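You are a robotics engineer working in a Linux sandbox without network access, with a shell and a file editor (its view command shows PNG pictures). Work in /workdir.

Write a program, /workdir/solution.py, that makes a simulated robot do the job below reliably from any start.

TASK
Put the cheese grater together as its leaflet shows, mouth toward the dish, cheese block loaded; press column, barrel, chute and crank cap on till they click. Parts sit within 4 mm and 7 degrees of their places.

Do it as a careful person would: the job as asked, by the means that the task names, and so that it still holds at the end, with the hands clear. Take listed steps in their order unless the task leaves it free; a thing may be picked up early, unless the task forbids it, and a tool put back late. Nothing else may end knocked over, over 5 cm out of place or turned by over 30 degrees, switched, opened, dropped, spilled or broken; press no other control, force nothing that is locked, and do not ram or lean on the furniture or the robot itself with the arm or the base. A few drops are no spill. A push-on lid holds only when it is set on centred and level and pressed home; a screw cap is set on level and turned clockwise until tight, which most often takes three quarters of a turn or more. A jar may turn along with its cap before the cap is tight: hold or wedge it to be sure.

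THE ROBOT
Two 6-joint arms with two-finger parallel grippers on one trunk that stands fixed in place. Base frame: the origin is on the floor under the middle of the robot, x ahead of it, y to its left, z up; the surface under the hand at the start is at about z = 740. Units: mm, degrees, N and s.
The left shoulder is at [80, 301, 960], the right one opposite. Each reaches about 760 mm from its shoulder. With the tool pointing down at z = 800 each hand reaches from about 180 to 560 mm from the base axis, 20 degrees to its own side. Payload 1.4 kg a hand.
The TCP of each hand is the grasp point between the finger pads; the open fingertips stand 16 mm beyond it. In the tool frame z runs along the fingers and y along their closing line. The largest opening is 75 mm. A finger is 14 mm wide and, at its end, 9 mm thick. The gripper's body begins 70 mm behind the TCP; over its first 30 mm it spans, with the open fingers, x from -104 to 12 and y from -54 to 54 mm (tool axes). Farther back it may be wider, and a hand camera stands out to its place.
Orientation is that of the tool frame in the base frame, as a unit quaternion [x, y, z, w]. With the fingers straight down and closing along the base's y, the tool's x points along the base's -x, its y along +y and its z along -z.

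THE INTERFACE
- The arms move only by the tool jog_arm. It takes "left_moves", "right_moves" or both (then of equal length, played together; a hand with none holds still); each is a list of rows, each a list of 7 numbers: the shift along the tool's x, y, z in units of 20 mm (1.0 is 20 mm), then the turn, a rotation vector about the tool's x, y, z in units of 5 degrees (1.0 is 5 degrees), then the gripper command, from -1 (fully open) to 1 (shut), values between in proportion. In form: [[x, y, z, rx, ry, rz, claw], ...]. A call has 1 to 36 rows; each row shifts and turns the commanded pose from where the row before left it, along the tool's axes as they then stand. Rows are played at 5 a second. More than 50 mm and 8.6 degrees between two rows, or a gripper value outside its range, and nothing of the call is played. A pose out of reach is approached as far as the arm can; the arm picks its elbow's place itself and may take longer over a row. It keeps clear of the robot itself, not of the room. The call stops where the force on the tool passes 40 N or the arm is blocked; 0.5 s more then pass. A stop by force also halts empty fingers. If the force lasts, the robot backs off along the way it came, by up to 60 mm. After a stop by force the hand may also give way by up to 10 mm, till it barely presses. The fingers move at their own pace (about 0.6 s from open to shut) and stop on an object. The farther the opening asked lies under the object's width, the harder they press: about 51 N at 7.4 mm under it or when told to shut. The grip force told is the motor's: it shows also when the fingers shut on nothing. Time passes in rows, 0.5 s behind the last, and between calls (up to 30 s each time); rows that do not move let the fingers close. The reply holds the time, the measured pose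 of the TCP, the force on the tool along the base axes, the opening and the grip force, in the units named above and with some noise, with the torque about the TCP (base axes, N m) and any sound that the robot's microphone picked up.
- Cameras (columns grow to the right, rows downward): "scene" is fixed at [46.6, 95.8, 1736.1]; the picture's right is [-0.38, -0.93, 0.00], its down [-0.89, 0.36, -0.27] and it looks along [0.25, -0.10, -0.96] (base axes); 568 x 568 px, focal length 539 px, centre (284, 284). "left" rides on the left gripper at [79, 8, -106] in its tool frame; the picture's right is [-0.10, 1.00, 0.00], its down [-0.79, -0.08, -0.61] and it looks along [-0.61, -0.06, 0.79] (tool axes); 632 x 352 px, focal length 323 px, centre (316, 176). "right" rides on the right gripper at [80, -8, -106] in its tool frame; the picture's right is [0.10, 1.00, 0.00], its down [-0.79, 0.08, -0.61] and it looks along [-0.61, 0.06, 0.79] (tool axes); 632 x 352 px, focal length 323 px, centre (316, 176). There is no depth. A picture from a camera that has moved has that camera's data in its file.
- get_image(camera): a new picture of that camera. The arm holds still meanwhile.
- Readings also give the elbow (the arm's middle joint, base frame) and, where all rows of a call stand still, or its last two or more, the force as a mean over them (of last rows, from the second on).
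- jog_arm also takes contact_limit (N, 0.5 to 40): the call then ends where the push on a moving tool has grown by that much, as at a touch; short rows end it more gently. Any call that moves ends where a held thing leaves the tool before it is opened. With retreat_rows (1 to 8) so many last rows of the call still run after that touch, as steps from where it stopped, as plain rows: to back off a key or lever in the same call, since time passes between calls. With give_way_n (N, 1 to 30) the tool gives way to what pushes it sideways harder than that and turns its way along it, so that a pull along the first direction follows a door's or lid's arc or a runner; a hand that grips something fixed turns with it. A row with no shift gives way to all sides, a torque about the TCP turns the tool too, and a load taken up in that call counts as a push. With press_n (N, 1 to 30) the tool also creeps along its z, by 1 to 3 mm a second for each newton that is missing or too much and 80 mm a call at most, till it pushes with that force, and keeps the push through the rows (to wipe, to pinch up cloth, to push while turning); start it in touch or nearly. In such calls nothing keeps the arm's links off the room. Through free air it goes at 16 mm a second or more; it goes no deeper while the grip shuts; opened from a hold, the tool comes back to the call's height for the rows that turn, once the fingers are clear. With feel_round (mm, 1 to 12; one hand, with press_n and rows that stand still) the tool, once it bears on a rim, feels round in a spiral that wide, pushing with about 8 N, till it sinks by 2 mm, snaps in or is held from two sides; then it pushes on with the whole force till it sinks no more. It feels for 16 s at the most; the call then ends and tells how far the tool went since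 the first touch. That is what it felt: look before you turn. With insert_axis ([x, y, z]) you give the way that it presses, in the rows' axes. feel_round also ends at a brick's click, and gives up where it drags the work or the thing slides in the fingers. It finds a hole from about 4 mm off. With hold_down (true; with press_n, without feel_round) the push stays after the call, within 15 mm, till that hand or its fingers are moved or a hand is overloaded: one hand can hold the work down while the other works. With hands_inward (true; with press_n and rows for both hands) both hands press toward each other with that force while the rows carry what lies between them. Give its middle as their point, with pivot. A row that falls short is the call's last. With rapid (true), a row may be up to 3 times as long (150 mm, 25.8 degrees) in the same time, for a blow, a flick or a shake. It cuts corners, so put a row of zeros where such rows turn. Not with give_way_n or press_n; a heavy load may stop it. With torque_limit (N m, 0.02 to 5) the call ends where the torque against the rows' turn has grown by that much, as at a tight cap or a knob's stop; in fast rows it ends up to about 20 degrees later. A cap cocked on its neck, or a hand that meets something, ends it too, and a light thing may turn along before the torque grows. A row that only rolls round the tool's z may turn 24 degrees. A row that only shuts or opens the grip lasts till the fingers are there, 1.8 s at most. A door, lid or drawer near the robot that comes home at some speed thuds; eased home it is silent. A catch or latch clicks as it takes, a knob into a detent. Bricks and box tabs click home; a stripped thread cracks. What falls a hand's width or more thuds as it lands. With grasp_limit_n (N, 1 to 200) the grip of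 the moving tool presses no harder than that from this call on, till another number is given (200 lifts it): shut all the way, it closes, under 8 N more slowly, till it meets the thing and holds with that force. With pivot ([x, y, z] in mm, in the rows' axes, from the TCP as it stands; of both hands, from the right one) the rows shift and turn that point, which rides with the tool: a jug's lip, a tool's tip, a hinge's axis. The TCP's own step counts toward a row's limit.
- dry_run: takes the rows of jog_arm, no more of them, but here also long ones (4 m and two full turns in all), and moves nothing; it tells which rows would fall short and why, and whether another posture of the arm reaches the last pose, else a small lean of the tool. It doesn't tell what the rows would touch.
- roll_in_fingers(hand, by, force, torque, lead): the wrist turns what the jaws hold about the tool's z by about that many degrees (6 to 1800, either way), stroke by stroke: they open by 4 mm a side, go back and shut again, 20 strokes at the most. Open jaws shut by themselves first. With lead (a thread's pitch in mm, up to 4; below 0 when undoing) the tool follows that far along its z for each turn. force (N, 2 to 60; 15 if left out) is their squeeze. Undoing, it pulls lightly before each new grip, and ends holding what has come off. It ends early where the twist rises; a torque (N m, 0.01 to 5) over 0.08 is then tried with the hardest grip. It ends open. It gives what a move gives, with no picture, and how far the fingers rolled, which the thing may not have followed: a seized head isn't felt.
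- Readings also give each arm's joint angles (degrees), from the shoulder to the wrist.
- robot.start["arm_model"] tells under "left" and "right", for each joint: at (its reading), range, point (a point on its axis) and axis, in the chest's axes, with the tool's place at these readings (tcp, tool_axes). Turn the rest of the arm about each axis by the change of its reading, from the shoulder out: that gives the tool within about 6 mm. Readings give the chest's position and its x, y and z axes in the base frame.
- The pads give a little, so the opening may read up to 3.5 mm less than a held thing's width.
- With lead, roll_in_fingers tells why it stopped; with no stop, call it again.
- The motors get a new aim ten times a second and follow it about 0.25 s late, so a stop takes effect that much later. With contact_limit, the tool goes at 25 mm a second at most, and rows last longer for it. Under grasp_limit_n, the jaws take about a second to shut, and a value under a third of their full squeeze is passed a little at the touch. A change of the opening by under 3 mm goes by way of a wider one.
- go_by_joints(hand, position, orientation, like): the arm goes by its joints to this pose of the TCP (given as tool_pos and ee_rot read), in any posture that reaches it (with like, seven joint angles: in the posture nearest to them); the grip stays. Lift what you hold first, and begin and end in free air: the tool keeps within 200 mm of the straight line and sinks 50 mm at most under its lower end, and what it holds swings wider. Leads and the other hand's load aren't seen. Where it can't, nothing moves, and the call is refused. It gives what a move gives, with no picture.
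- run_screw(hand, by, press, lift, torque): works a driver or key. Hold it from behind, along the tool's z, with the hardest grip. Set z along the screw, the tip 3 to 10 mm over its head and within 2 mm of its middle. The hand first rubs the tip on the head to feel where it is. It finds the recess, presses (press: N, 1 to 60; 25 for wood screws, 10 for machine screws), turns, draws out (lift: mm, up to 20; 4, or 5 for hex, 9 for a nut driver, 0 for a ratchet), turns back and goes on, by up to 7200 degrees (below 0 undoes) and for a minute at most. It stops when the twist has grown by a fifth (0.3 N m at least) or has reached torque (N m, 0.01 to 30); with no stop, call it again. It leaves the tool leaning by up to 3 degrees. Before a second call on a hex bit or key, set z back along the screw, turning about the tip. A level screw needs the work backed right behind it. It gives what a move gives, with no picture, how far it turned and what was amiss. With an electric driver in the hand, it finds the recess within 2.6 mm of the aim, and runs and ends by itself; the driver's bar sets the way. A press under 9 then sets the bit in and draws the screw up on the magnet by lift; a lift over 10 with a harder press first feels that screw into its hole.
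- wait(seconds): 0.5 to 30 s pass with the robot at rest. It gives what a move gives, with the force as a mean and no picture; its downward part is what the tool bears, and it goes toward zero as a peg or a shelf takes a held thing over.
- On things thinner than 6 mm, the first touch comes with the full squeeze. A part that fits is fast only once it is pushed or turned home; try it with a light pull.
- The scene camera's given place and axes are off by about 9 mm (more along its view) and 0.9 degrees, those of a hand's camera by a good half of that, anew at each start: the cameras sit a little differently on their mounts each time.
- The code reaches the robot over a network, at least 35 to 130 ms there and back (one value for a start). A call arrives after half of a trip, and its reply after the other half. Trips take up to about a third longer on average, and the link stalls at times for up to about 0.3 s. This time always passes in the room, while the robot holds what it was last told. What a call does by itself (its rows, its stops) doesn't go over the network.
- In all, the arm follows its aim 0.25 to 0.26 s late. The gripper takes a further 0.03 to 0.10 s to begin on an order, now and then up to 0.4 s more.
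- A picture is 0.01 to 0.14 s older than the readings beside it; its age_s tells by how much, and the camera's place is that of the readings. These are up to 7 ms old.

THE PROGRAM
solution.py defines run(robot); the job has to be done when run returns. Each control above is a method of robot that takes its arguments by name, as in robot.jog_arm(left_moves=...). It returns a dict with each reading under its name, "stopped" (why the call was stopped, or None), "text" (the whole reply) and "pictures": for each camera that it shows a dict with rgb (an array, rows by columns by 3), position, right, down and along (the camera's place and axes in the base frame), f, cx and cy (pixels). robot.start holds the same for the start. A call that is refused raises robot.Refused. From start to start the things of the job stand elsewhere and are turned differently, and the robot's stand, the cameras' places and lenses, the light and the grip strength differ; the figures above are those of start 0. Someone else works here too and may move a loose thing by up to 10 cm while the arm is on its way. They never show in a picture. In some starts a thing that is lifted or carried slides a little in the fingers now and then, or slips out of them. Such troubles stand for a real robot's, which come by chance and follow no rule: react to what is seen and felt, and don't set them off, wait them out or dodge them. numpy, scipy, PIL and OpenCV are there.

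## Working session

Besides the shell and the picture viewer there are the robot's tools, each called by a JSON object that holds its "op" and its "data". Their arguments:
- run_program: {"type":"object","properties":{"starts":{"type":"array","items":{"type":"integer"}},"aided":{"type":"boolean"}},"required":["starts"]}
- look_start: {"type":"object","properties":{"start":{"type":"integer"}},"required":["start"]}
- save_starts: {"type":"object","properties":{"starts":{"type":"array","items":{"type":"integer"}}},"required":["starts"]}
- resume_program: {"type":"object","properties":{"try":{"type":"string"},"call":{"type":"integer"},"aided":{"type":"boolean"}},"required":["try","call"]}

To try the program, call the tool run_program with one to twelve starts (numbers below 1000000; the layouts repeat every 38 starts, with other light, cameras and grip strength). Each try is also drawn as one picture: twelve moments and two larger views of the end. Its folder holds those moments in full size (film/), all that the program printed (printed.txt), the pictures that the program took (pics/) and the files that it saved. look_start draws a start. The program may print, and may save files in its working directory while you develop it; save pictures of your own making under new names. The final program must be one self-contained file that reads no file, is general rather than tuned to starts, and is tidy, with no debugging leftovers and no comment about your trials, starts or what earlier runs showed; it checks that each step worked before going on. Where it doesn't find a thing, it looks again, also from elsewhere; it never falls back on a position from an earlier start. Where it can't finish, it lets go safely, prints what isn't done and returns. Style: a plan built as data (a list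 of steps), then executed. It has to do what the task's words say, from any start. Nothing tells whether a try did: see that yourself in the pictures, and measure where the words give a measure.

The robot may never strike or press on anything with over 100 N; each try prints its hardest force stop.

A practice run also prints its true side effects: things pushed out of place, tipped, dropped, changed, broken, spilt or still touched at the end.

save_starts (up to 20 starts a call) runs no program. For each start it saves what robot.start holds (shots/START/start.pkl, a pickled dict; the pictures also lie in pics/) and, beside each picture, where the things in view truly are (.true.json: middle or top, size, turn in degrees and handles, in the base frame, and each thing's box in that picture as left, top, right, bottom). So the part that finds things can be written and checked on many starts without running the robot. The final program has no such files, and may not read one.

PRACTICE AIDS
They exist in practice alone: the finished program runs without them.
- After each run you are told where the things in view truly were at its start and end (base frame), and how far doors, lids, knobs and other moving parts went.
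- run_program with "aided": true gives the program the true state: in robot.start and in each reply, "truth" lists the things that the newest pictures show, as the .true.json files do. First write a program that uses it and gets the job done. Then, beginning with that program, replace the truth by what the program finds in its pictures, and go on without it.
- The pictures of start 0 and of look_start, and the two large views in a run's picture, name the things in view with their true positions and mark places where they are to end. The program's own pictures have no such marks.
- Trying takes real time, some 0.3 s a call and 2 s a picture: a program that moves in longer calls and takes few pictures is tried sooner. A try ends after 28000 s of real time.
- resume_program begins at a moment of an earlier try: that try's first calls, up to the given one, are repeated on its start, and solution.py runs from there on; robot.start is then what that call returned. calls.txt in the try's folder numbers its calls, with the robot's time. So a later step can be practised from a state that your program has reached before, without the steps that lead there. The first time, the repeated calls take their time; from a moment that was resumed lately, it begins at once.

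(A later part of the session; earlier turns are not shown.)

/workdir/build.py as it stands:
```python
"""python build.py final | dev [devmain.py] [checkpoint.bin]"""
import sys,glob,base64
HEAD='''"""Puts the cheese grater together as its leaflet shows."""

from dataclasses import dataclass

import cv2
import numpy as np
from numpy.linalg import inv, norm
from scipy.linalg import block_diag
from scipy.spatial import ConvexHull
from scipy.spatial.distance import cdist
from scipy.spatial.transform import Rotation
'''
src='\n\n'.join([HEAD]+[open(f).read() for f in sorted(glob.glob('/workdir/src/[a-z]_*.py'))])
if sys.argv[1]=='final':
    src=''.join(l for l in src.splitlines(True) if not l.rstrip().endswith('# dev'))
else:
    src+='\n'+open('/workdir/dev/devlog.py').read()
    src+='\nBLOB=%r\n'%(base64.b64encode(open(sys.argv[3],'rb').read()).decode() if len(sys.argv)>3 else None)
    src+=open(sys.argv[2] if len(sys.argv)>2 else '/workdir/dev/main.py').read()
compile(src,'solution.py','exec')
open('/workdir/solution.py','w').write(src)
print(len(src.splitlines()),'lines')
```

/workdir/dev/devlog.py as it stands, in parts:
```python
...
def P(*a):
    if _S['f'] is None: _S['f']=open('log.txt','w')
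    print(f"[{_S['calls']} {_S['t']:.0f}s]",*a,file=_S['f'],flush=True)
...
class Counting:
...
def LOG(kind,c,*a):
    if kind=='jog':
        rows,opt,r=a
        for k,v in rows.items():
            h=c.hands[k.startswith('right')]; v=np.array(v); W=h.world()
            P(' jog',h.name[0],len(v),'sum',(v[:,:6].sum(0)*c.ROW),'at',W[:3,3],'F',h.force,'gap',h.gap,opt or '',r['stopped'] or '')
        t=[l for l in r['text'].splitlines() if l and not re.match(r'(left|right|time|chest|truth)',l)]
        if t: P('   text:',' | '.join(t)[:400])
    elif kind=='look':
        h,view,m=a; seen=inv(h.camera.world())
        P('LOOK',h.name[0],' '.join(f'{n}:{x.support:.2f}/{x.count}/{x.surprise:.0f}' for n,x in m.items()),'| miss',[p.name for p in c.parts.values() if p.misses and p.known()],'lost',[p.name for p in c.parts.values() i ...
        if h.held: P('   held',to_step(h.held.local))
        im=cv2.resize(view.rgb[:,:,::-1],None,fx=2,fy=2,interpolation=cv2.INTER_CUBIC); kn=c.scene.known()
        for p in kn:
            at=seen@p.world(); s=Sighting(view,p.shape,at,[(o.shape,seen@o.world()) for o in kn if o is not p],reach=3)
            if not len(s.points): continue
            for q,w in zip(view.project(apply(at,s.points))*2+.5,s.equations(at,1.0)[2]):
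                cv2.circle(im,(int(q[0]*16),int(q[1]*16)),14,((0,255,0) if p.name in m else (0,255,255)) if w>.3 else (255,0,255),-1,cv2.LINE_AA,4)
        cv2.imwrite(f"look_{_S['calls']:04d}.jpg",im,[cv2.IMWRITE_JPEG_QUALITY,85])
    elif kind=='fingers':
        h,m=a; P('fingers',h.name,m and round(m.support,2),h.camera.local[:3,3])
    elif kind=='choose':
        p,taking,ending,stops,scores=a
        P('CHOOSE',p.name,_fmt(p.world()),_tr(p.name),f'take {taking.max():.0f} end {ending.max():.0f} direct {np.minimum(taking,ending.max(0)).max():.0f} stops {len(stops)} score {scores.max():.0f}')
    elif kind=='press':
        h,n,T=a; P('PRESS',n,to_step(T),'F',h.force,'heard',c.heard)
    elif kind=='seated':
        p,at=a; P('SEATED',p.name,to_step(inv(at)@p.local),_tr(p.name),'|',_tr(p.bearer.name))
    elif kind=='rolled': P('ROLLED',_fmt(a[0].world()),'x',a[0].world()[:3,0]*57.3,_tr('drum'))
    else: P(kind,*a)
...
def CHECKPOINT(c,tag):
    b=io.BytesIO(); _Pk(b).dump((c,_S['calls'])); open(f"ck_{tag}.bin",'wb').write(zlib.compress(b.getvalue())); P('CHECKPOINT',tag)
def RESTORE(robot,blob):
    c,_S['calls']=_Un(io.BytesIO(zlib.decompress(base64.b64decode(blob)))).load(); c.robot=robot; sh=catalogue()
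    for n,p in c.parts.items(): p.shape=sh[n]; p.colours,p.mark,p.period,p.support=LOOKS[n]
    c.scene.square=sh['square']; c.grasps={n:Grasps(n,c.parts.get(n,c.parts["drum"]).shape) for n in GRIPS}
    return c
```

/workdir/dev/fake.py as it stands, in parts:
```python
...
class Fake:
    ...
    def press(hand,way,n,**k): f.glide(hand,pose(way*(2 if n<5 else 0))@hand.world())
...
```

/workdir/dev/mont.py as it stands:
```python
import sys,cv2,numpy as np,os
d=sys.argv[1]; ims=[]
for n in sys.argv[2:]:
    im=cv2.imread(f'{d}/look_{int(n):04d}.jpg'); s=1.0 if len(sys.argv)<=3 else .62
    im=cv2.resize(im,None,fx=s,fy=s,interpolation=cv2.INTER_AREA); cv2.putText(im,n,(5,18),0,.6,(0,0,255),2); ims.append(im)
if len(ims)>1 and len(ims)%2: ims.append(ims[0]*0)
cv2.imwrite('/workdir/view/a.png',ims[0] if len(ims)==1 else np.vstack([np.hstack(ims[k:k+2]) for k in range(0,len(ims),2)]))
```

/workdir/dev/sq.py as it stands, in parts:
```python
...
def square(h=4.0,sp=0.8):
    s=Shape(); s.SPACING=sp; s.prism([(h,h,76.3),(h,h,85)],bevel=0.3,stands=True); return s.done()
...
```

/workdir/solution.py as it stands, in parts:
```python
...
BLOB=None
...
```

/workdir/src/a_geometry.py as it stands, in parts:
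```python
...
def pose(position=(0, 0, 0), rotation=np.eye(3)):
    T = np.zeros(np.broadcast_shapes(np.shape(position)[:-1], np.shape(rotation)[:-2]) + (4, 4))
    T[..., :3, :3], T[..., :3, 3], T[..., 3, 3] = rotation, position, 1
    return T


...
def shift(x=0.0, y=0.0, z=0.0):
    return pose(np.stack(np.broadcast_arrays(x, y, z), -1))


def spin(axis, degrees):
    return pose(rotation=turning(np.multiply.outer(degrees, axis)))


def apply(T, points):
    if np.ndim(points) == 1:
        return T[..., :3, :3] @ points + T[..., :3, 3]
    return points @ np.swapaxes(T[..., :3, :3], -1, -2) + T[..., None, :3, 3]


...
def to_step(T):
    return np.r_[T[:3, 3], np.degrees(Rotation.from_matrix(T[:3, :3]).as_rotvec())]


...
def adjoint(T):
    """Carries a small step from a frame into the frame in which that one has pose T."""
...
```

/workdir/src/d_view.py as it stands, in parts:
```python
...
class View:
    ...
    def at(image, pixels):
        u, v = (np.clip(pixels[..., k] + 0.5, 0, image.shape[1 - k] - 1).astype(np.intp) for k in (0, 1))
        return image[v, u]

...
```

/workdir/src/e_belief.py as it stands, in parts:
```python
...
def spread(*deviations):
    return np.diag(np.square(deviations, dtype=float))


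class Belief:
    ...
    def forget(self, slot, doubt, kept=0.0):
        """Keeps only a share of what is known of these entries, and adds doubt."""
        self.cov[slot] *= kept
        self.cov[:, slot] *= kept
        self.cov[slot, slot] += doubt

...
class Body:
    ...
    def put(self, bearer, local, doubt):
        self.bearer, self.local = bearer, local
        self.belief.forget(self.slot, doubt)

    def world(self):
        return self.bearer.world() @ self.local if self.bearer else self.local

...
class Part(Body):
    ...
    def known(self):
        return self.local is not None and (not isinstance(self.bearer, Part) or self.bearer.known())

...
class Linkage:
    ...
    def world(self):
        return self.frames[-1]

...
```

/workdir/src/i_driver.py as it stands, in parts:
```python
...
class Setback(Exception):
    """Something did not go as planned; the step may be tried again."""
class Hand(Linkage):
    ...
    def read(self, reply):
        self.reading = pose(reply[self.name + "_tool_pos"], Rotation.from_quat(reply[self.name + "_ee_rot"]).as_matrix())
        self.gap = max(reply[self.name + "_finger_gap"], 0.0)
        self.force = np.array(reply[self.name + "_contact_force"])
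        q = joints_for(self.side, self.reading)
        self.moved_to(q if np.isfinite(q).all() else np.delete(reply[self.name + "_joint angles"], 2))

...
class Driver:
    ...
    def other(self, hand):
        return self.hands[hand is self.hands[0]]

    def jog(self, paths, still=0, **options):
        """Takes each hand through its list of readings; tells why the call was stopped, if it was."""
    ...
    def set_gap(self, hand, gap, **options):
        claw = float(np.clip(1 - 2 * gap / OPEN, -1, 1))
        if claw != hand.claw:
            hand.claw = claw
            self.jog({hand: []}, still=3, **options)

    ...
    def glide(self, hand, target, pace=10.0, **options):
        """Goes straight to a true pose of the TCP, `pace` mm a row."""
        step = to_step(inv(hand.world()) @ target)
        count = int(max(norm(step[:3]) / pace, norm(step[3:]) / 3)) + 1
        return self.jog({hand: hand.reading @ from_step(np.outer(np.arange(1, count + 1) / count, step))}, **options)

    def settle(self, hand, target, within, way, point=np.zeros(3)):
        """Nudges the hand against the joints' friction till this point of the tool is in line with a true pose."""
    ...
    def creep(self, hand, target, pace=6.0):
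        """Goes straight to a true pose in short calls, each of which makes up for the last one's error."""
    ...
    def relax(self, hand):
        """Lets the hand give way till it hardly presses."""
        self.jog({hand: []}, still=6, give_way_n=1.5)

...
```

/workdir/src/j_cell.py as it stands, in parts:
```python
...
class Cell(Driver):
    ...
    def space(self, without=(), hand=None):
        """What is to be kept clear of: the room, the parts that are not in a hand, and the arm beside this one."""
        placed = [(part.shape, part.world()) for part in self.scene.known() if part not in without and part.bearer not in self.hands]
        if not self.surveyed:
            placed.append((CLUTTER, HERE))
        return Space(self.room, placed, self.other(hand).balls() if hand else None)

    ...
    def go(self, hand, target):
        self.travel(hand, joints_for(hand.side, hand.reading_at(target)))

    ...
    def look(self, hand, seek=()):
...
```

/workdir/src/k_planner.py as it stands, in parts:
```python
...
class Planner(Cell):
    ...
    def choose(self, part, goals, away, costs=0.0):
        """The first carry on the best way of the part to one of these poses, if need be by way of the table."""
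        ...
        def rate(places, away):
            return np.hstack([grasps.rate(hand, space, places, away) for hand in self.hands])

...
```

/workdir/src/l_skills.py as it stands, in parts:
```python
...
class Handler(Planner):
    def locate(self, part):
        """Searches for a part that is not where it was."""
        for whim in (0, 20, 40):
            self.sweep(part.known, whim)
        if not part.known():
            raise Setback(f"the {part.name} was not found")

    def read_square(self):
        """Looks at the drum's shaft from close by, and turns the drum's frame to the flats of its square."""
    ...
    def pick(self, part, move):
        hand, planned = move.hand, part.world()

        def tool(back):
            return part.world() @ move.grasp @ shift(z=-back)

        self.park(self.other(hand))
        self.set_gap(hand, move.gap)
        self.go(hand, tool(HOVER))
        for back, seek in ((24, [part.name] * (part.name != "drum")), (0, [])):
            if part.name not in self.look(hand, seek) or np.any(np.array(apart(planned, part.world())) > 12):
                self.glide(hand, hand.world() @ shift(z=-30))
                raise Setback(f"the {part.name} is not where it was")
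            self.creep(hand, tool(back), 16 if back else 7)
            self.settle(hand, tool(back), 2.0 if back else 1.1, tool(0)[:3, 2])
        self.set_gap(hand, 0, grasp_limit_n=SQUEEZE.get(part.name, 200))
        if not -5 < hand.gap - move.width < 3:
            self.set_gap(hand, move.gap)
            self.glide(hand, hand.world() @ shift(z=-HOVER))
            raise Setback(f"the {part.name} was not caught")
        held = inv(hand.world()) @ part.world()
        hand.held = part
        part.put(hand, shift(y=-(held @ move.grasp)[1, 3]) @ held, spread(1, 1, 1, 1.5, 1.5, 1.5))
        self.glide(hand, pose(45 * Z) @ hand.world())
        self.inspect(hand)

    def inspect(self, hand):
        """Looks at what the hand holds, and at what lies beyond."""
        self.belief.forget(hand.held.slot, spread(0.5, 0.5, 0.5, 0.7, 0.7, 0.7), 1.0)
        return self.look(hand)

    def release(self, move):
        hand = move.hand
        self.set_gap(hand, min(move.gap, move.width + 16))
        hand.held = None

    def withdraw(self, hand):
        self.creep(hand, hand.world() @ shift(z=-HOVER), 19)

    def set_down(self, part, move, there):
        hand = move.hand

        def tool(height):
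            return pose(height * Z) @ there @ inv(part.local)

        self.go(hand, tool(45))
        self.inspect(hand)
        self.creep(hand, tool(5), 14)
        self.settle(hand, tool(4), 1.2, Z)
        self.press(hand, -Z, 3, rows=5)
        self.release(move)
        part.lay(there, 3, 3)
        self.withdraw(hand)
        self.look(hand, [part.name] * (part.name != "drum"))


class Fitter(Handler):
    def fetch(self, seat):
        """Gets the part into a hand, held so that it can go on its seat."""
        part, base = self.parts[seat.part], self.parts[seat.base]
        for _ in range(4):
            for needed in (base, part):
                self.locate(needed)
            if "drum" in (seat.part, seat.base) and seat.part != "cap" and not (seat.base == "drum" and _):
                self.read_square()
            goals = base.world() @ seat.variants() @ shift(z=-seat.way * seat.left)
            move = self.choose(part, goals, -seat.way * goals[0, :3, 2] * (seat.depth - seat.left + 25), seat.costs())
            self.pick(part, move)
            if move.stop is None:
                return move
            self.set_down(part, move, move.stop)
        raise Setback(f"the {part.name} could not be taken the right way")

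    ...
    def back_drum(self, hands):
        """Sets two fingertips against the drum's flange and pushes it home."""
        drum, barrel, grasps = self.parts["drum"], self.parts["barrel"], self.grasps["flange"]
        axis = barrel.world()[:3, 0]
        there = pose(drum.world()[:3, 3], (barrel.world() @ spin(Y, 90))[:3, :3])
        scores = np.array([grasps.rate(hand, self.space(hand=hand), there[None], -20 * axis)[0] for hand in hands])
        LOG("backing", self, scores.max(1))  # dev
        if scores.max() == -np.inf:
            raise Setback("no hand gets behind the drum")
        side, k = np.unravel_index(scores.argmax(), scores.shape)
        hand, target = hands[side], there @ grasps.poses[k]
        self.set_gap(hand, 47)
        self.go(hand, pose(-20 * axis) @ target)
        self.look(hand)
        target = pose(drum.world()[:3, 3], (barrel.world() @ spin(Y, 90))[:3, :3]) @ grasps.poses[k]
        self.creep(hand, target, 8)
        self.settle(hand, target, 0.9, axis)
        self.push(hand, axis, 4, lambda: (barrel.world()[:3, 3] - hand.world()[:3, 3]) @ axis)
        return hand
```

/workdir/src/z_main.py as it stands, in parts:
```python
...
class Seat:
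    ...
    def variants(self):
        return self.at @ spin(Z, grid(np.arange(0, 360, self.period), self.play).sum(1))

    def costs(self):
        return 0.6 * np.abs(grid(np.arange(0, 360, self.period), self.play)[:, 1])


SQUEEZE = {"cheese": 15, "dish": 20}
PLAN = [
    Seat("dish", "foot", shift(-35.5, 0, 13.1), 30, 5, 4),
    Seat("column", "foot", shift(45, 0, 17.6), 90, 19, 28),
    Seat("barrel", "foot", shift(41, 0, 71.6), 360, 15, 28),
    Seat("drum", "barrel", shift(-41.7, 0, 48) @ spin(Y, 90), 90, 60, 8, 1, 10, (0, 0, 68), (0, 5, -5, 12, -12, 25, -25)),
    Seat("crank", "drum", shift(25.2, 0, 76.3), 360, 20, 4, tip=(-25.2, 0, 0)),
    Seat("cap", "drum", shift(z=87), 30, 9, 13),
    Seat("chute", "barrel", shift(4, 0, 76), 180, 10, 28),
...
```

```bash
cd /workdir; cat > dev/lg.sh <<'E'
#!/bin/bash
# lg.sh run [from] [n]: log without jogs and held lines
grep -v ' jog\|   held' runs/$1*/log.txt | sed 's/| miss \[\] lost \[\]//; s/lost \[\]//; s/\([a-z]*:0\?\.[0-9]*\)\/[0-9]*\/[0-9]*/\1/g; s/\.0\([], ]\)/\1/g; s/:0\./:./g' | cut -c1-${W:-210} | tail -n +${2:-1} | head -${3:-100}
E
chmod +x dev/lg.sh; dev/lg.sh 014;  grep ' jog' runs/014*/log.txt | head -24 | cut -c1-130
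```

```text
[354 443s] LOOK l hopper:.78 drum:.89 chute:.54 foot:.91 barrel:.63 crank:.65 pusher:.82 column:.80 
[354 443s] SEATED drum [ 0.5 -0.  -4.6  0.1 -0.   0. ] truth@354 [272, 58, 860] yaw 180 tilt 91 z [831, 889] | truth@354 [272, 60, 856] yaw -90 tilt 1 z [813, 900]
[354 443s] backing [31.7 -inf]
[358 449s] LOOK l hopper:.70 chute:.80 barrel:.78 pusher:.79 drum:.77 cheese:.69 crank:.76 
[363 455s] push 4 56.303242511079276
[364 457s] push 4 56.30289083367801
[365 459s]    text: heard: pop
[367 460s] LOOK l hopper:.77 chute:.82 pusher:.80 cheese:.71 | miss ['drum'] 
[367 460s] truth@367 [272, 40, 861] yaw -179 tilt 98 z [825, 898] truth@367 [272, 47, 858] yaw -88 tilt 9 z [811, 906]
[373 466s] LOOK l barrel:.61 chute:.81 hopper:.80 pusher:.81 drum:.85 cheese:.75 
[373 466s] SEATED drum [-0.8 -0.8  0.8 -0.2  0.1  0. ] truth@373 [272, 53, 862] yaw -178 tilt 91 z [831, 892] | truth@373 [272, 60, 858] yaw -88 tilt 1 z [814, 901]
[373 466s] CHECKPOINT crank
[377 475s] LOOK l foot:.81 drum:.57 chute:.55 crank:.64 hopper:.92 | miss ['barrel'] 
[377 475s] square 7 0.2542753359120867
[380 480s] LOOK l foot:.95 chute:.80 crank:.64 cheese:.83 | miss ['barrel'] 
[383 484s] LOOK l foot:.82 barrel:.49 drum:.63 crank:.71 chute:.58 
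[383 484s] square 1 0.2493323889127379
[383 484s] ROLLED [262.9  98.5 861.9] yaw 5 tilt 90 x [  7.7   0.6 -56.8] truth@383 [272, 53, 862] yaw -178 tilt 91 z [831, 892]
[383 484s] CHOOSE crank [407.4  -2.5 739.9] yaw 148 tilt 0 truth@383 [414, -1, 759] yaw 148 tilt 0 z [740, 778] take 32 end 35 direct -inf stops 19 score 26
[388 497s] LOOK r crank:.83 pusher:.85 
[393 502s] LOOK r crank:.80 pusher:.86 
[406 513s] LOOK r crank:.72 
[409 516s] LOOK r crank:.68 chute:.72 cheese:.63 pusher:.74 
[420 527s] LOOK r pusher:.73 crank:.83 chute:.69 cheese:.58 hopper:.54 
[420 527s] CHOOSE crank [401.2  57.1 740. ] yaw 120 tilt 0 truth@420 [409, 60, 759] yaw 120 tilt 0 z [740, 778] take 34 end 35 direct 32 stops 1 score 32
[424 532s] LOOK r crank:.91 chute:.65 
[429 536s] LOOK r crank:.87 
[445 550s] LOOK r crank:.76 foot:.87 
[448 558s] LOOK r foot:.91 dish:.65 column:.82 crank:.75 cap:.82 
[453 562s] LOOK r dish:.63 foot:.92 column:.73 crank:.74 cap:.82 | miss ['barrel'] 
[458 568s] push 4 0.2898493506005
[459 570s]    text: heard: snap
[459 570s] push 4 -0.6881342873840843
[459 570s] PRESS 4 [ 0.8  1.3 -0.7  0.8 -0.1 -0.5] F [ 2.   2.3 -1.4] heard heard: snap
[462 572s] LOOK r dish:.63 foot:.95 column:.69 crank:.76 cap:.81 | miss ['barrel'] 
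[468 578s] LOOK r dish:.71 crank:.85 column:.54 foot:.87 cap:.73 | miss ['barrel'] 
[468 578s] SEATED crank [-0.3 -1.7 -2.3  0.5  0.9 -3.7] truth@468 [274, 9, 834] yaw 70 tilt 95 z [796, 872] | truth@468 [272, 61, 860] yaw -178 tilt 89 z [829, 891]
[468 578s] CHECKPOINT end
[353 443s]  jog l 1 sum [ 0. -0.  0.  0. -0. -0.] at [267.4 117.4 916.6] F [-0.5 -1.5 -1.4] gap 70.6  
[355 445s]  jog l 3 sum [ 0.  0.  0. -0. -0.  0.] at [267.  117.4 916.9] F [ 0.8 -1.2 -0.9] gap 46.8  
[356 448s]  jog l 12 sum [ 57.9   8.6  18.2   6.  -31.8  -1.5] at [263.7 139.8 865.8] F [0.4 0.2 1.6] gap 46.8  
[357 449s]  jog l 1 sum [-0.  0.  0.  0. -0. -0.] at [263.8 139.7 865.8] F [-0.3 -1.3  2. ] gap 46.8  
[359 450s]  jog l 1 sum [-3.2  0.3  5.6 -0.2 -0.1  0.2] at [262.2 133.9 865. ] F [ 2.8  2.2 -0.9] gap 46.8  
[360 451s]  jog l 1 sum [-3.8  1.5  6.  -0.7  0.2 -0.5] at [263.1 124.7 866.3] F [ 2.8  1.8 -0.2] gap 46.8  
[361 452s]  jog l 1 sum [-1.2  0.8  4.3 -0.5  0.7  0.2] at [264.1 120.2 867.3] F [ 2.8  2.1 -0.9] gap 46.8  
[362 453s]  jog l 1 sum [ 1.2 -0.1  0.6 -0.   0.3 -0. ] at [264.1 119.7 865.5] F [ 3.   1.  -0.3] gap 46.8  
[363 455s]  jog l 8 sum [ 0.  0.  0.  0. -0.  0.] at [262.5 113.6 863.1] F [0.9 5.8 1.8] gap 46.8 {'press_n': 4, 'insert_axis': [-
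[364 457s]  jog l 8 sum [ 0. -0. -0.  0. -0. -0.] at [262.6 113.6 862.7] F [0.4 4.8 1.1] gap 46.8 {'press_n': 4, 'insert_axis': [-
[365 459s]  jog l 8 sum [ 0. -0.  0. -0. -0. -0.] at [263.6 101.3 864.8] F [0.9 8.  4.6] gap 46.8 {'press_n': 7, 'insert_axis': [-
[366 460s]  jog l 1 sum [-0.  0.  0. -0.  0.  0.] at [263.9 100.8 864.9] F [-0.8  4.8  4.2] gap 46.8  
[368 462s]  jog l 6 sum [ 0.  0.  0.  0. -0. -0.] at [265.2 102.5 865. ] F [-0.5  2.1 -0.1] gap 46.8 {'give_way_n': 1.5} 
[369 463s]  jog l 2 sum [  0.   -0.  -18.3   0.   -0.    0. ] at [269.7 117.6 873.9] F [-0.3 -1.  -1.6] gap 46.8  
[370 464s]  jog l 2 sum [ -0.2  -4.8 -19.3   0.9  -0.   -0.7] at [264.5 134.3 882.2] F [-0.3 -1.3 -2.1] gap 46.8  
[371 465s]  jog l 2 sum [ -1.8  -0.5 -18.8  -0.1  -0.2  -0.2] at [263.9 150.3 893.4] F [-2.3 -1.7  0. ] gap 46.8  
[372 466s]  jog l 1 sum [ 0.  0. -0.  0.  0.  0.] at [260.8 150.6 893.3] F [-3.4 -1.9 -0.5] gap 46.8  
[374 468s]  jog l 3 sum [0. 0. 0. 0. 0. 0.] at [259.  150.2 892.5] F [ 1.9  0.7 -0.4] gap 74.8  
[375 474s]  jog l 23 sum [-256.7    5.1   34.1    2.5   75.5   52.8] at [253.6  -8.3 897.7] F [-0.5  1.   1.3] gap 74.8  
[376 475s]  jog l 1 sum [-0.  0.  0. -0.  0.  0.] at [253.7  -8.3 897.7] F [-0.3  0.7  0.8] gap 74.8  
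[378 479s]  jog l 15 sum [ 15.   -1.5   1.7  -9.2  -5.1 -58.3] at [254.2   3.1 900.5] F [-0.9 -1.1  2. ] gap 74.8  
[379 480s]  jog l 1 sum [ 0.  0. -0.  0. -0.  0.] at [254.3   3.1 900.4] F [-0.6 -0.7  1. ] gap 74.8  
[381 484s]  jog l 13 sum [-16.5   6.1   2.    7.4   4.4  58.9] at [257.8  -4.7 895.9] F [-1.4  4.4  0.4] gap 74.8  
[382 484s]  jog l 1 sum [ 0. -0.  0.  0.  0. -0.] at [258.3  -5.2 896. ] F [-2.   5.4 -0.4] gap 74.8  
```

```bash
cd /workdir
rm -f view/a.png; python dev/mont.py runs/014_start0 358 373 377 383 453 468
```

```text
(no output)
```

View /workdir/view/a.png

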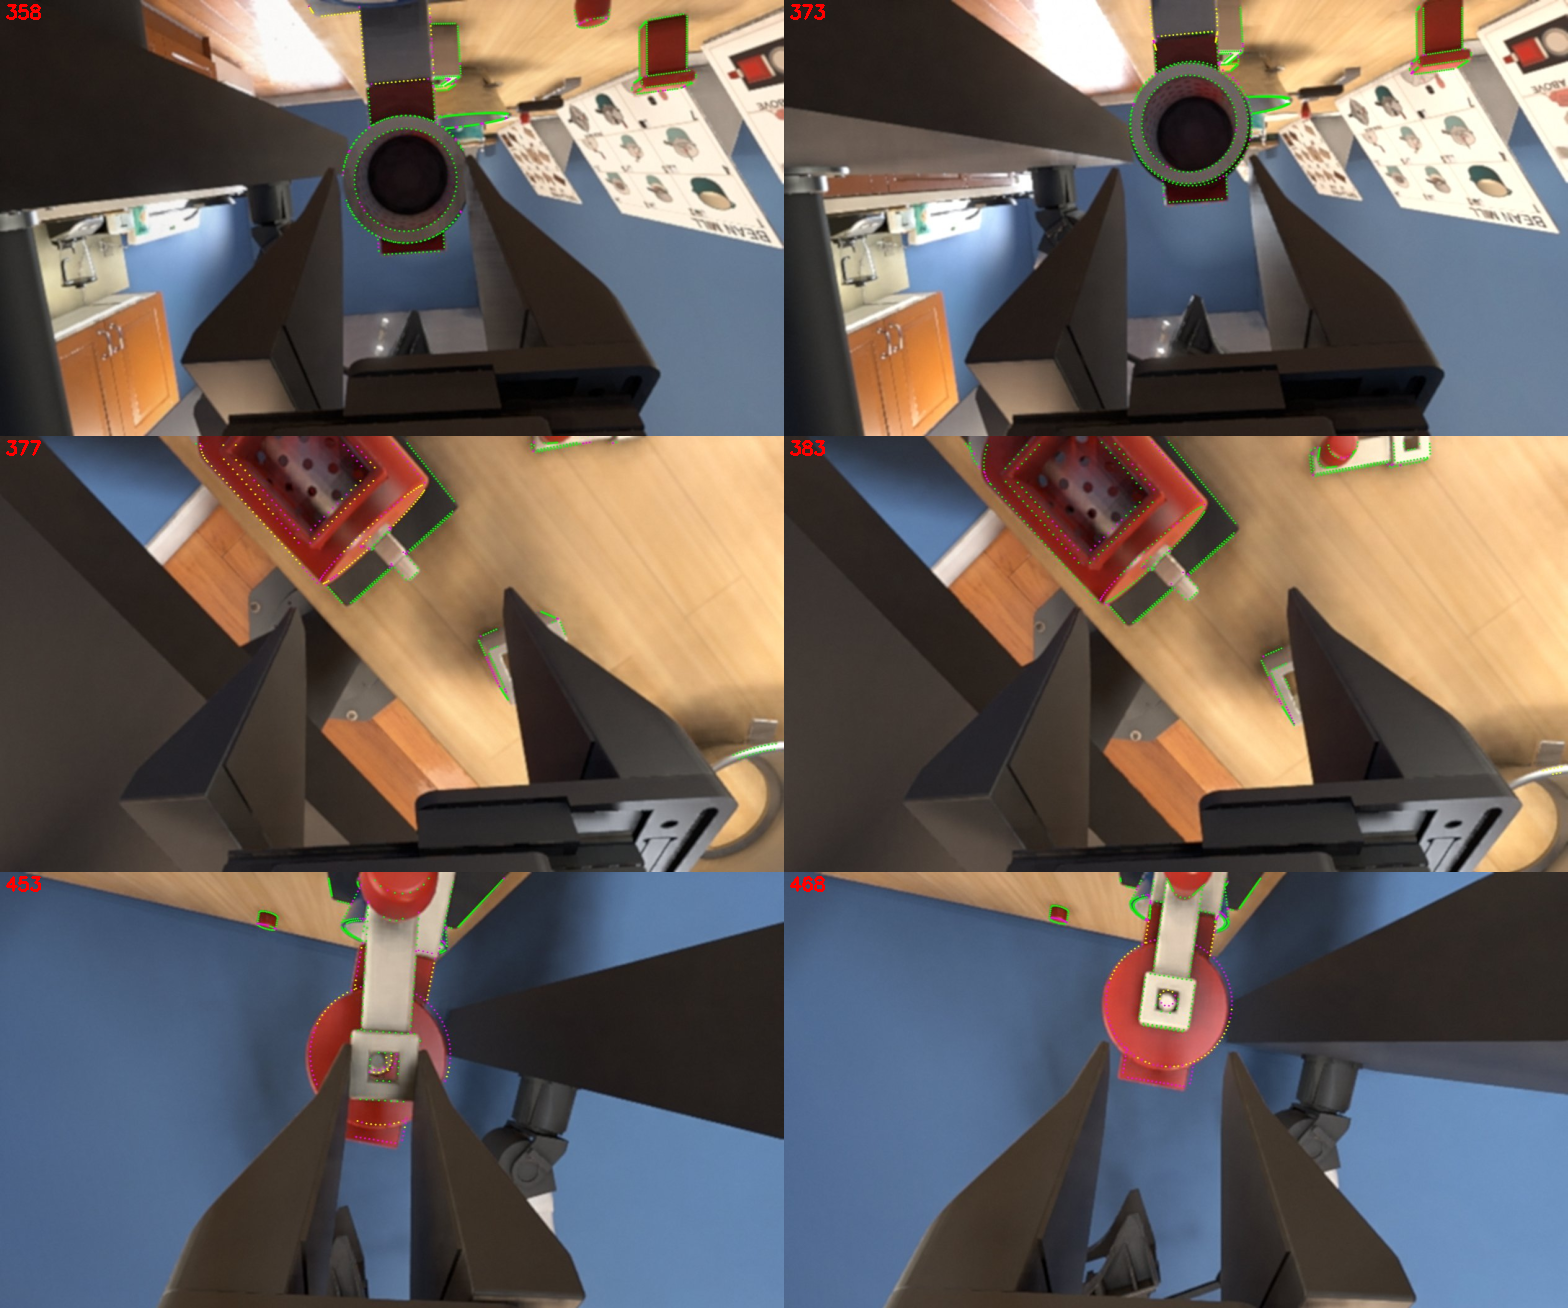

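```bash
cd /workdir; python - <<'E'
s=open('src/l_skills.py').read()
s=s[:s.index('class Fitter')].rstrip()+'\n'
s=s.replace('''        self.belief.forget(hand.held.slot, spread(0.5, 0.5, 0.5, 0.7, 0.7, 0.7), 1.0)
        return self.look(hand)
''','''        part = hand.held
        for slide in (1.2, 5):
            into = adjoint(inv(part.local))
            self.belief.forget(part.slot, into @ spread(slide, 0.2, slide, 0.3, 2 * slide, 0.3) @ into.T, 1.0)
            if hand.gap > hand.grip - 2.5 and part.name in self.look(hand):
                return
        if hand.gap < hand.grip - 2.5:
            hand.held = part.bearer = part.local = None
            raise Setback(f"the {part.name} slipped from the fingers")
        raise Setback(f"the {part.name} is not seen in the fingers")
''').replace("        hand.held = part\n","        hand.held, hand.grip = part, hand.gap\n").replace('''        self.press(hand, -Z, 3, rows=5)
''','''        self.press(hand, -Z, 3, rows=5)
        self.relax(hand)
''')
open('src/l_skills.py','w').write(s)
def sub(f,a,b):
    s=open(f).read(); assert a in s,(f,a); open(f,'w').write(s.replace(a,b))
sub('src/z_main.py','shift(-41.7, 0, 48) @ spin(Y, 90), 90, 60, 8, 1, 10,','shift(-41.4, 0, 48) @ spin(Y, 90), 90, 60, 3, 1, 9,')
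sub('src/z_main.py','360, 20, 4, tip','360, 20, 5, tip')
sub('src/z_main.py','30, 9, 13)','30, 9, 22)')
E
cat > src/m_fitting.py <<'E'
# ---------------------------------------------------------------- putting the parts together

class Joining:
    """A held part on its way to its seat."""

    def __init__(self, seat, at, hand, base):
        self.seat, self.at, self.hand, self.part, self.base = seat, at, hand, hand.held, base
        self.way = seat.way * (base.world() @ at)[:3, 2]

    def tool(self, short, twist=0.0):
        turned = pose(self.seat.tip) @ spin(Z, twist) @ pose(-np.array(self.seat.tip))
        return self.base.world() @ self.at @ shift(z=-self.seat.way * short) @ turned @ inv(self.part.local)

    def short(self):
        """How far the part still has to go, allowing for the arm's bending."""
        there = apply(inv(self.base.world() @ self.at) @ self.part.world(), self.seat.tip)
        return self.seat.way * (self.seat.tip[2] - there[2]) - BENDING * min(self.hand.force @ self.way + 2, 0)


class Fitter(Handler):
    def fetch(self, seat):
        """Gets the part into a hand, held so that it can go on its seat."""
        part, base = self.parts[seat.part], self.parts[seat.base]
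        for _ in range(4):
            for needed in (base, part):
                self.locate(needed)
            if seat.part == "drum":
                self.read_square()
            goals = base.world() @ seat.variants() @ shift(z=-seat.way * seat.left)
            move = self.choose(part, goals, -seat.way * goals[0, :3, 2] * (seat.depth - seat.left + 25), seat.costs())
            self.pick(part, move)
            if move.stop is None:
                return move
            self.set_down(part, move, move.stop)
        raise Setback(f"the {part.name} could not be taken the right way")

    def push(self, hand, way, newtons, remaining):
        """Presses on till something clicks, the hand gets no farther, or no way remains."""
        for _ in range(10):
            before = remaining()
            if before < 0 or "snap" in self.heard:
                break
            self.press(hand, way, newtons, rows=int(np.clip(before / 2, 4, 8)))
            LOG("push", self, newtons, round(remaining(), 1), hand.force)  # dev
            if remaining() > before - 1:
                break

    def engage(self, joining):
        """Lines the part up with its seat and starts it on its way in."""
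        hand, seat = joining.hand, joining.seat
        for _ in range(4):
            self.creep(hand, joining.tool(seat.depth + 8), 9)
            self.inspect(hand)
            self.creep(hand, joining.tool(seat.depth + 2.5))
            self.settle(hand, joining.tool(seat.depth + 2.5), 0.6, joining.way, apply(joining.part.local, seat.tip))
            self.push(hand, joining.way, min(seat.push, 4), lambda: joining.short() - seat.left)
            LOG("press", self, joining, "engage")  # dev
            if joining.short() > seat.depth - 2.5 and seat.push > 3:
                self.press(hand, joining.way, 6, rows=5, feel_round=3)
                LOG("press", self, joining, "feel")  # dev
            if joining.short() < seat.depth - 2.5:
                return
            self.relax(hand)
        raise Setback(f"the {seat.part} did not go in")

    def drive(self, joining):
        """Presses harder and harder till the part clicks."""
        for newtons in (8, 13, 19, 26):
            self.push(joining.hand, joining.way, newtons, lambda: joining.short() + 6)
            LOG("press", self, joining, newtons)  # dev

    def twist_on(self, joining):
        """Turns the crank to and fro under a light push till it takes the square."""
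        for twist in (0, 7, -7, 15, -15, 25, -25, 35, -35):
            if twist:
                self.glide(joining.hand, joining.tool(joining.short(), twist))
            self.push(joining.hand, joining.way, 5, lambda: joining.short() + 1)
            LOG("press", self, joining, f"twist {twist}")  # dev
            if joining.short() < 3:
                return

    def pinch(self, joining, backer):
        """Presses the cap on with both hands at once, so that the grater bears none of it."""
        hand, way, home = joining.hand, joining.way, backer.world()[:3, 3]

        def load():
            return (backer.force - hand.force) @ way / 2

        def close_in(step):
            yielded = (backer.world()[:3, 3] - home) @ way + BENDING * max(load() - 2, 0) - 0.5
            lead = np.clip(0.6 * yielded, -1.2, 1.2)
            self.jog({hand: [pose(way * (step - lead)) @ hand.reading], backer: [pose(-way * (step + lead)) @ backer.reading]})
            LOG("pinch", self, round(load(), 1), round(yielded, 1), round(joining.short(), 1), hand.force, backer.force)  # dev

        for _ in range(20):
            if "snap" in self.heard or load() > joining.seat.push:
                break
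            close_in(1.2)
        for _ in range(10):
            if load() < 3:
                break
            close_in(-1.5)

    def fit(self, seat):
        move = self.fetch(seat)
        hand, part, base = move.hand, self.parts[seat.part], self.parts[seat.base]
        joining = Joining(seat, seat.variants()[move.goal], hand, base)
        self.go(hand, joining.tool(seat.depth + 25))
        self.inspect(hand)
        backer = self.back_drum([self.other(hand)]) if seat.base == "drum" else None
        self.heard = ""
        self.engage(joining)
        if seat.part == "crank":
            self.twist_on(joining)
        elif seat.part == "cap":
            self.pinch(joining, backer)
        elif seat.push > 10:
            self.drive(joining)
        self.relax(hand)
        LOG("press", self, joining, "relaxed")  # dev
        part.put(base, joining.at @ shift(z=-seat.way * joining.short()), spread(1, 1, 3, 1.5, 1.5, 3))
        self.release(move)
        self.withdraw(hand)
        if seat.part == "drum":
            self.look(hand)
            backer = self.back_drum(self.hands)
        if backer:
            self.withdraw(backer)
        self.loosen()
        self.look(backer if seat.part == "drum" else hand)
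        LOG("seated", self, part, joining.at)  # dev
        if seat.part == "drum":
            self.read_square()

    def loosen(self):
        """Allows for what a push may have done to the parts that are together."""
        for part in self.scene.known():
            if part.name == "foot":
                self.belief.forget(part.slot, spread(0.7, 0.7, 0, 0, 0, 0.4), 1.0)
            elif isinstance(part.bearer, Part):
                self.belief.forget(part.slot, spread(0.5, 0.5, 0.5, 0.5, 0.5, 0.5), 1.0)

    def back_drum(self, hands):
        """Sets two fingertips against the drum's flange, pushes it home and stays there."""
        drum, barrel, grasps = self.parts["drum"], self.parts["barrel"], self.grasps["flange"]
        axis = barrel.world()[:3, 0]

        def flange():
            return pose(drum.world()[:3, 3], (barrel.world() @ spin(Y, 90))[:3, :3])

        scores = np.array([grasps.rate(hand, self.space(hand=hand), flange()[None], -20 * axis)[0] for hand in hands])
        LOG("backing", self, scores.max(1))  # dev
        if scores.max() == -np.inf:
            raise Setback("no hand gets behind the drum")
        side, k = np.unravel_index(scores.argmax(), scores.shape)
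        hand = hands[side]
        self.set_gap(hand, 47)
        self.go(hand, pose(-20 * axis) @ flange() @ grasps.poses[k])
        self.look(hand)
        self.creep(hand, flange() @ grasps.poses[k], 7)
        self.settle(hand, flange() @ grasps.poses[k], 0.9, axis)
        limit = hand.world()[:3, 3] @ axis + (barrel.world()[:3, 3] - drum.world()[:3, 3]) @ axis - DRUM_HOME + 9
        self.heard = ""
        self.push(hand, axis, 3, lambda: limit - hand.world()[:3, 3] @ axis)
        self.relax(hand)
        drum.local[0, 3] = -DRUM_HOME
        self.belief.forget(drum.slot, spread(0.5, 0.5, 2, 0.5, 0.5, 0), 1.0)
        return hand
E
sed -i 's/^SQUEEZE = /BENDING, DRUM_HOME = 0.17, 41.4\nSQUEEZE = /' src/z_main.py
python - <<'E'
def sub(f,a,b):
    s=open(f).read(); assert a in s,(f,a); open(f,'w').write(s.replace(a,b))
sub('/workdir/dev/devlog.py',"h,n,T=a; P('PRESS',n,to_step(T),'F',h.force,'heard',c.heard)","j,n=a; P('PRESS',n,f'short {j.short():.1f}',to_step(inv(j.base.world()@j.at)@j.part.world()),'F',j.hand.force,c.heard)")
E
cat > dev/main.py <<'E'
def run(robot):
    robot=Counting(robot)
    try:
        f=RESTORE(robot,BLOB); d=f.parts['drum']; d.put(f.parts['barrel'],PLAN[3].at@shift(z=-5),spread(1,1,3,1,1,1)); f.look(f.hands[0]); LOG('seated',f,d,PLAN[3].at)
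        h=f.back_drum(f.hands); f.withdraw(h); f.loosen(); f.look(h); LOG('seated',f,d,PLAN[3].at); f.read_square()
        for seat in PLAN[4:]:
            CHECKPOINT(f,seat.part); f.fit(seat)
        CHECKPOINT(f,'end')
    except Exception: P(traceback.format_exc()); print(traceback.format_exc()[-200:])
E
python build.py dev dev/main.py runs/013_start0/ck_back.bin;  export OMP_NUM_THREADS=1 OPENBLAS_NUM_THREADS=1; timeout 500 python dev/fake.py 2>&1 | tail -4
```

```text
1787 lines
    ~~~~~~~~~~~~^^^^^^
  File "/workdir/solution.py", line 1462, in inspect
    raise Setback(f"the {part.name} slipped from the fingers")
solution.Setback: the dish slipped from the fingers
```

```bash
cd /workdir; ls; wc -l src/*.py
```

```text
build.py
dev
pics
runs
shots
solution.py
src
start0
view
  128 src/a_geometry.py
  157 src/b_shape.py
   77 src/c_parts.py
  260 src/d_view.py
  160 src/e_belief.py
   83 src/f_scene.py
  124 src/g_space.py
   72 src/h_grasps.py
  118 src/i_driver.py
  108 src/j_cell.py
   70 src/k_planner.py
   96 src/l_skills.py
  168 src/m_fitting.py
   43 src/z_main.py
 1664 total
```

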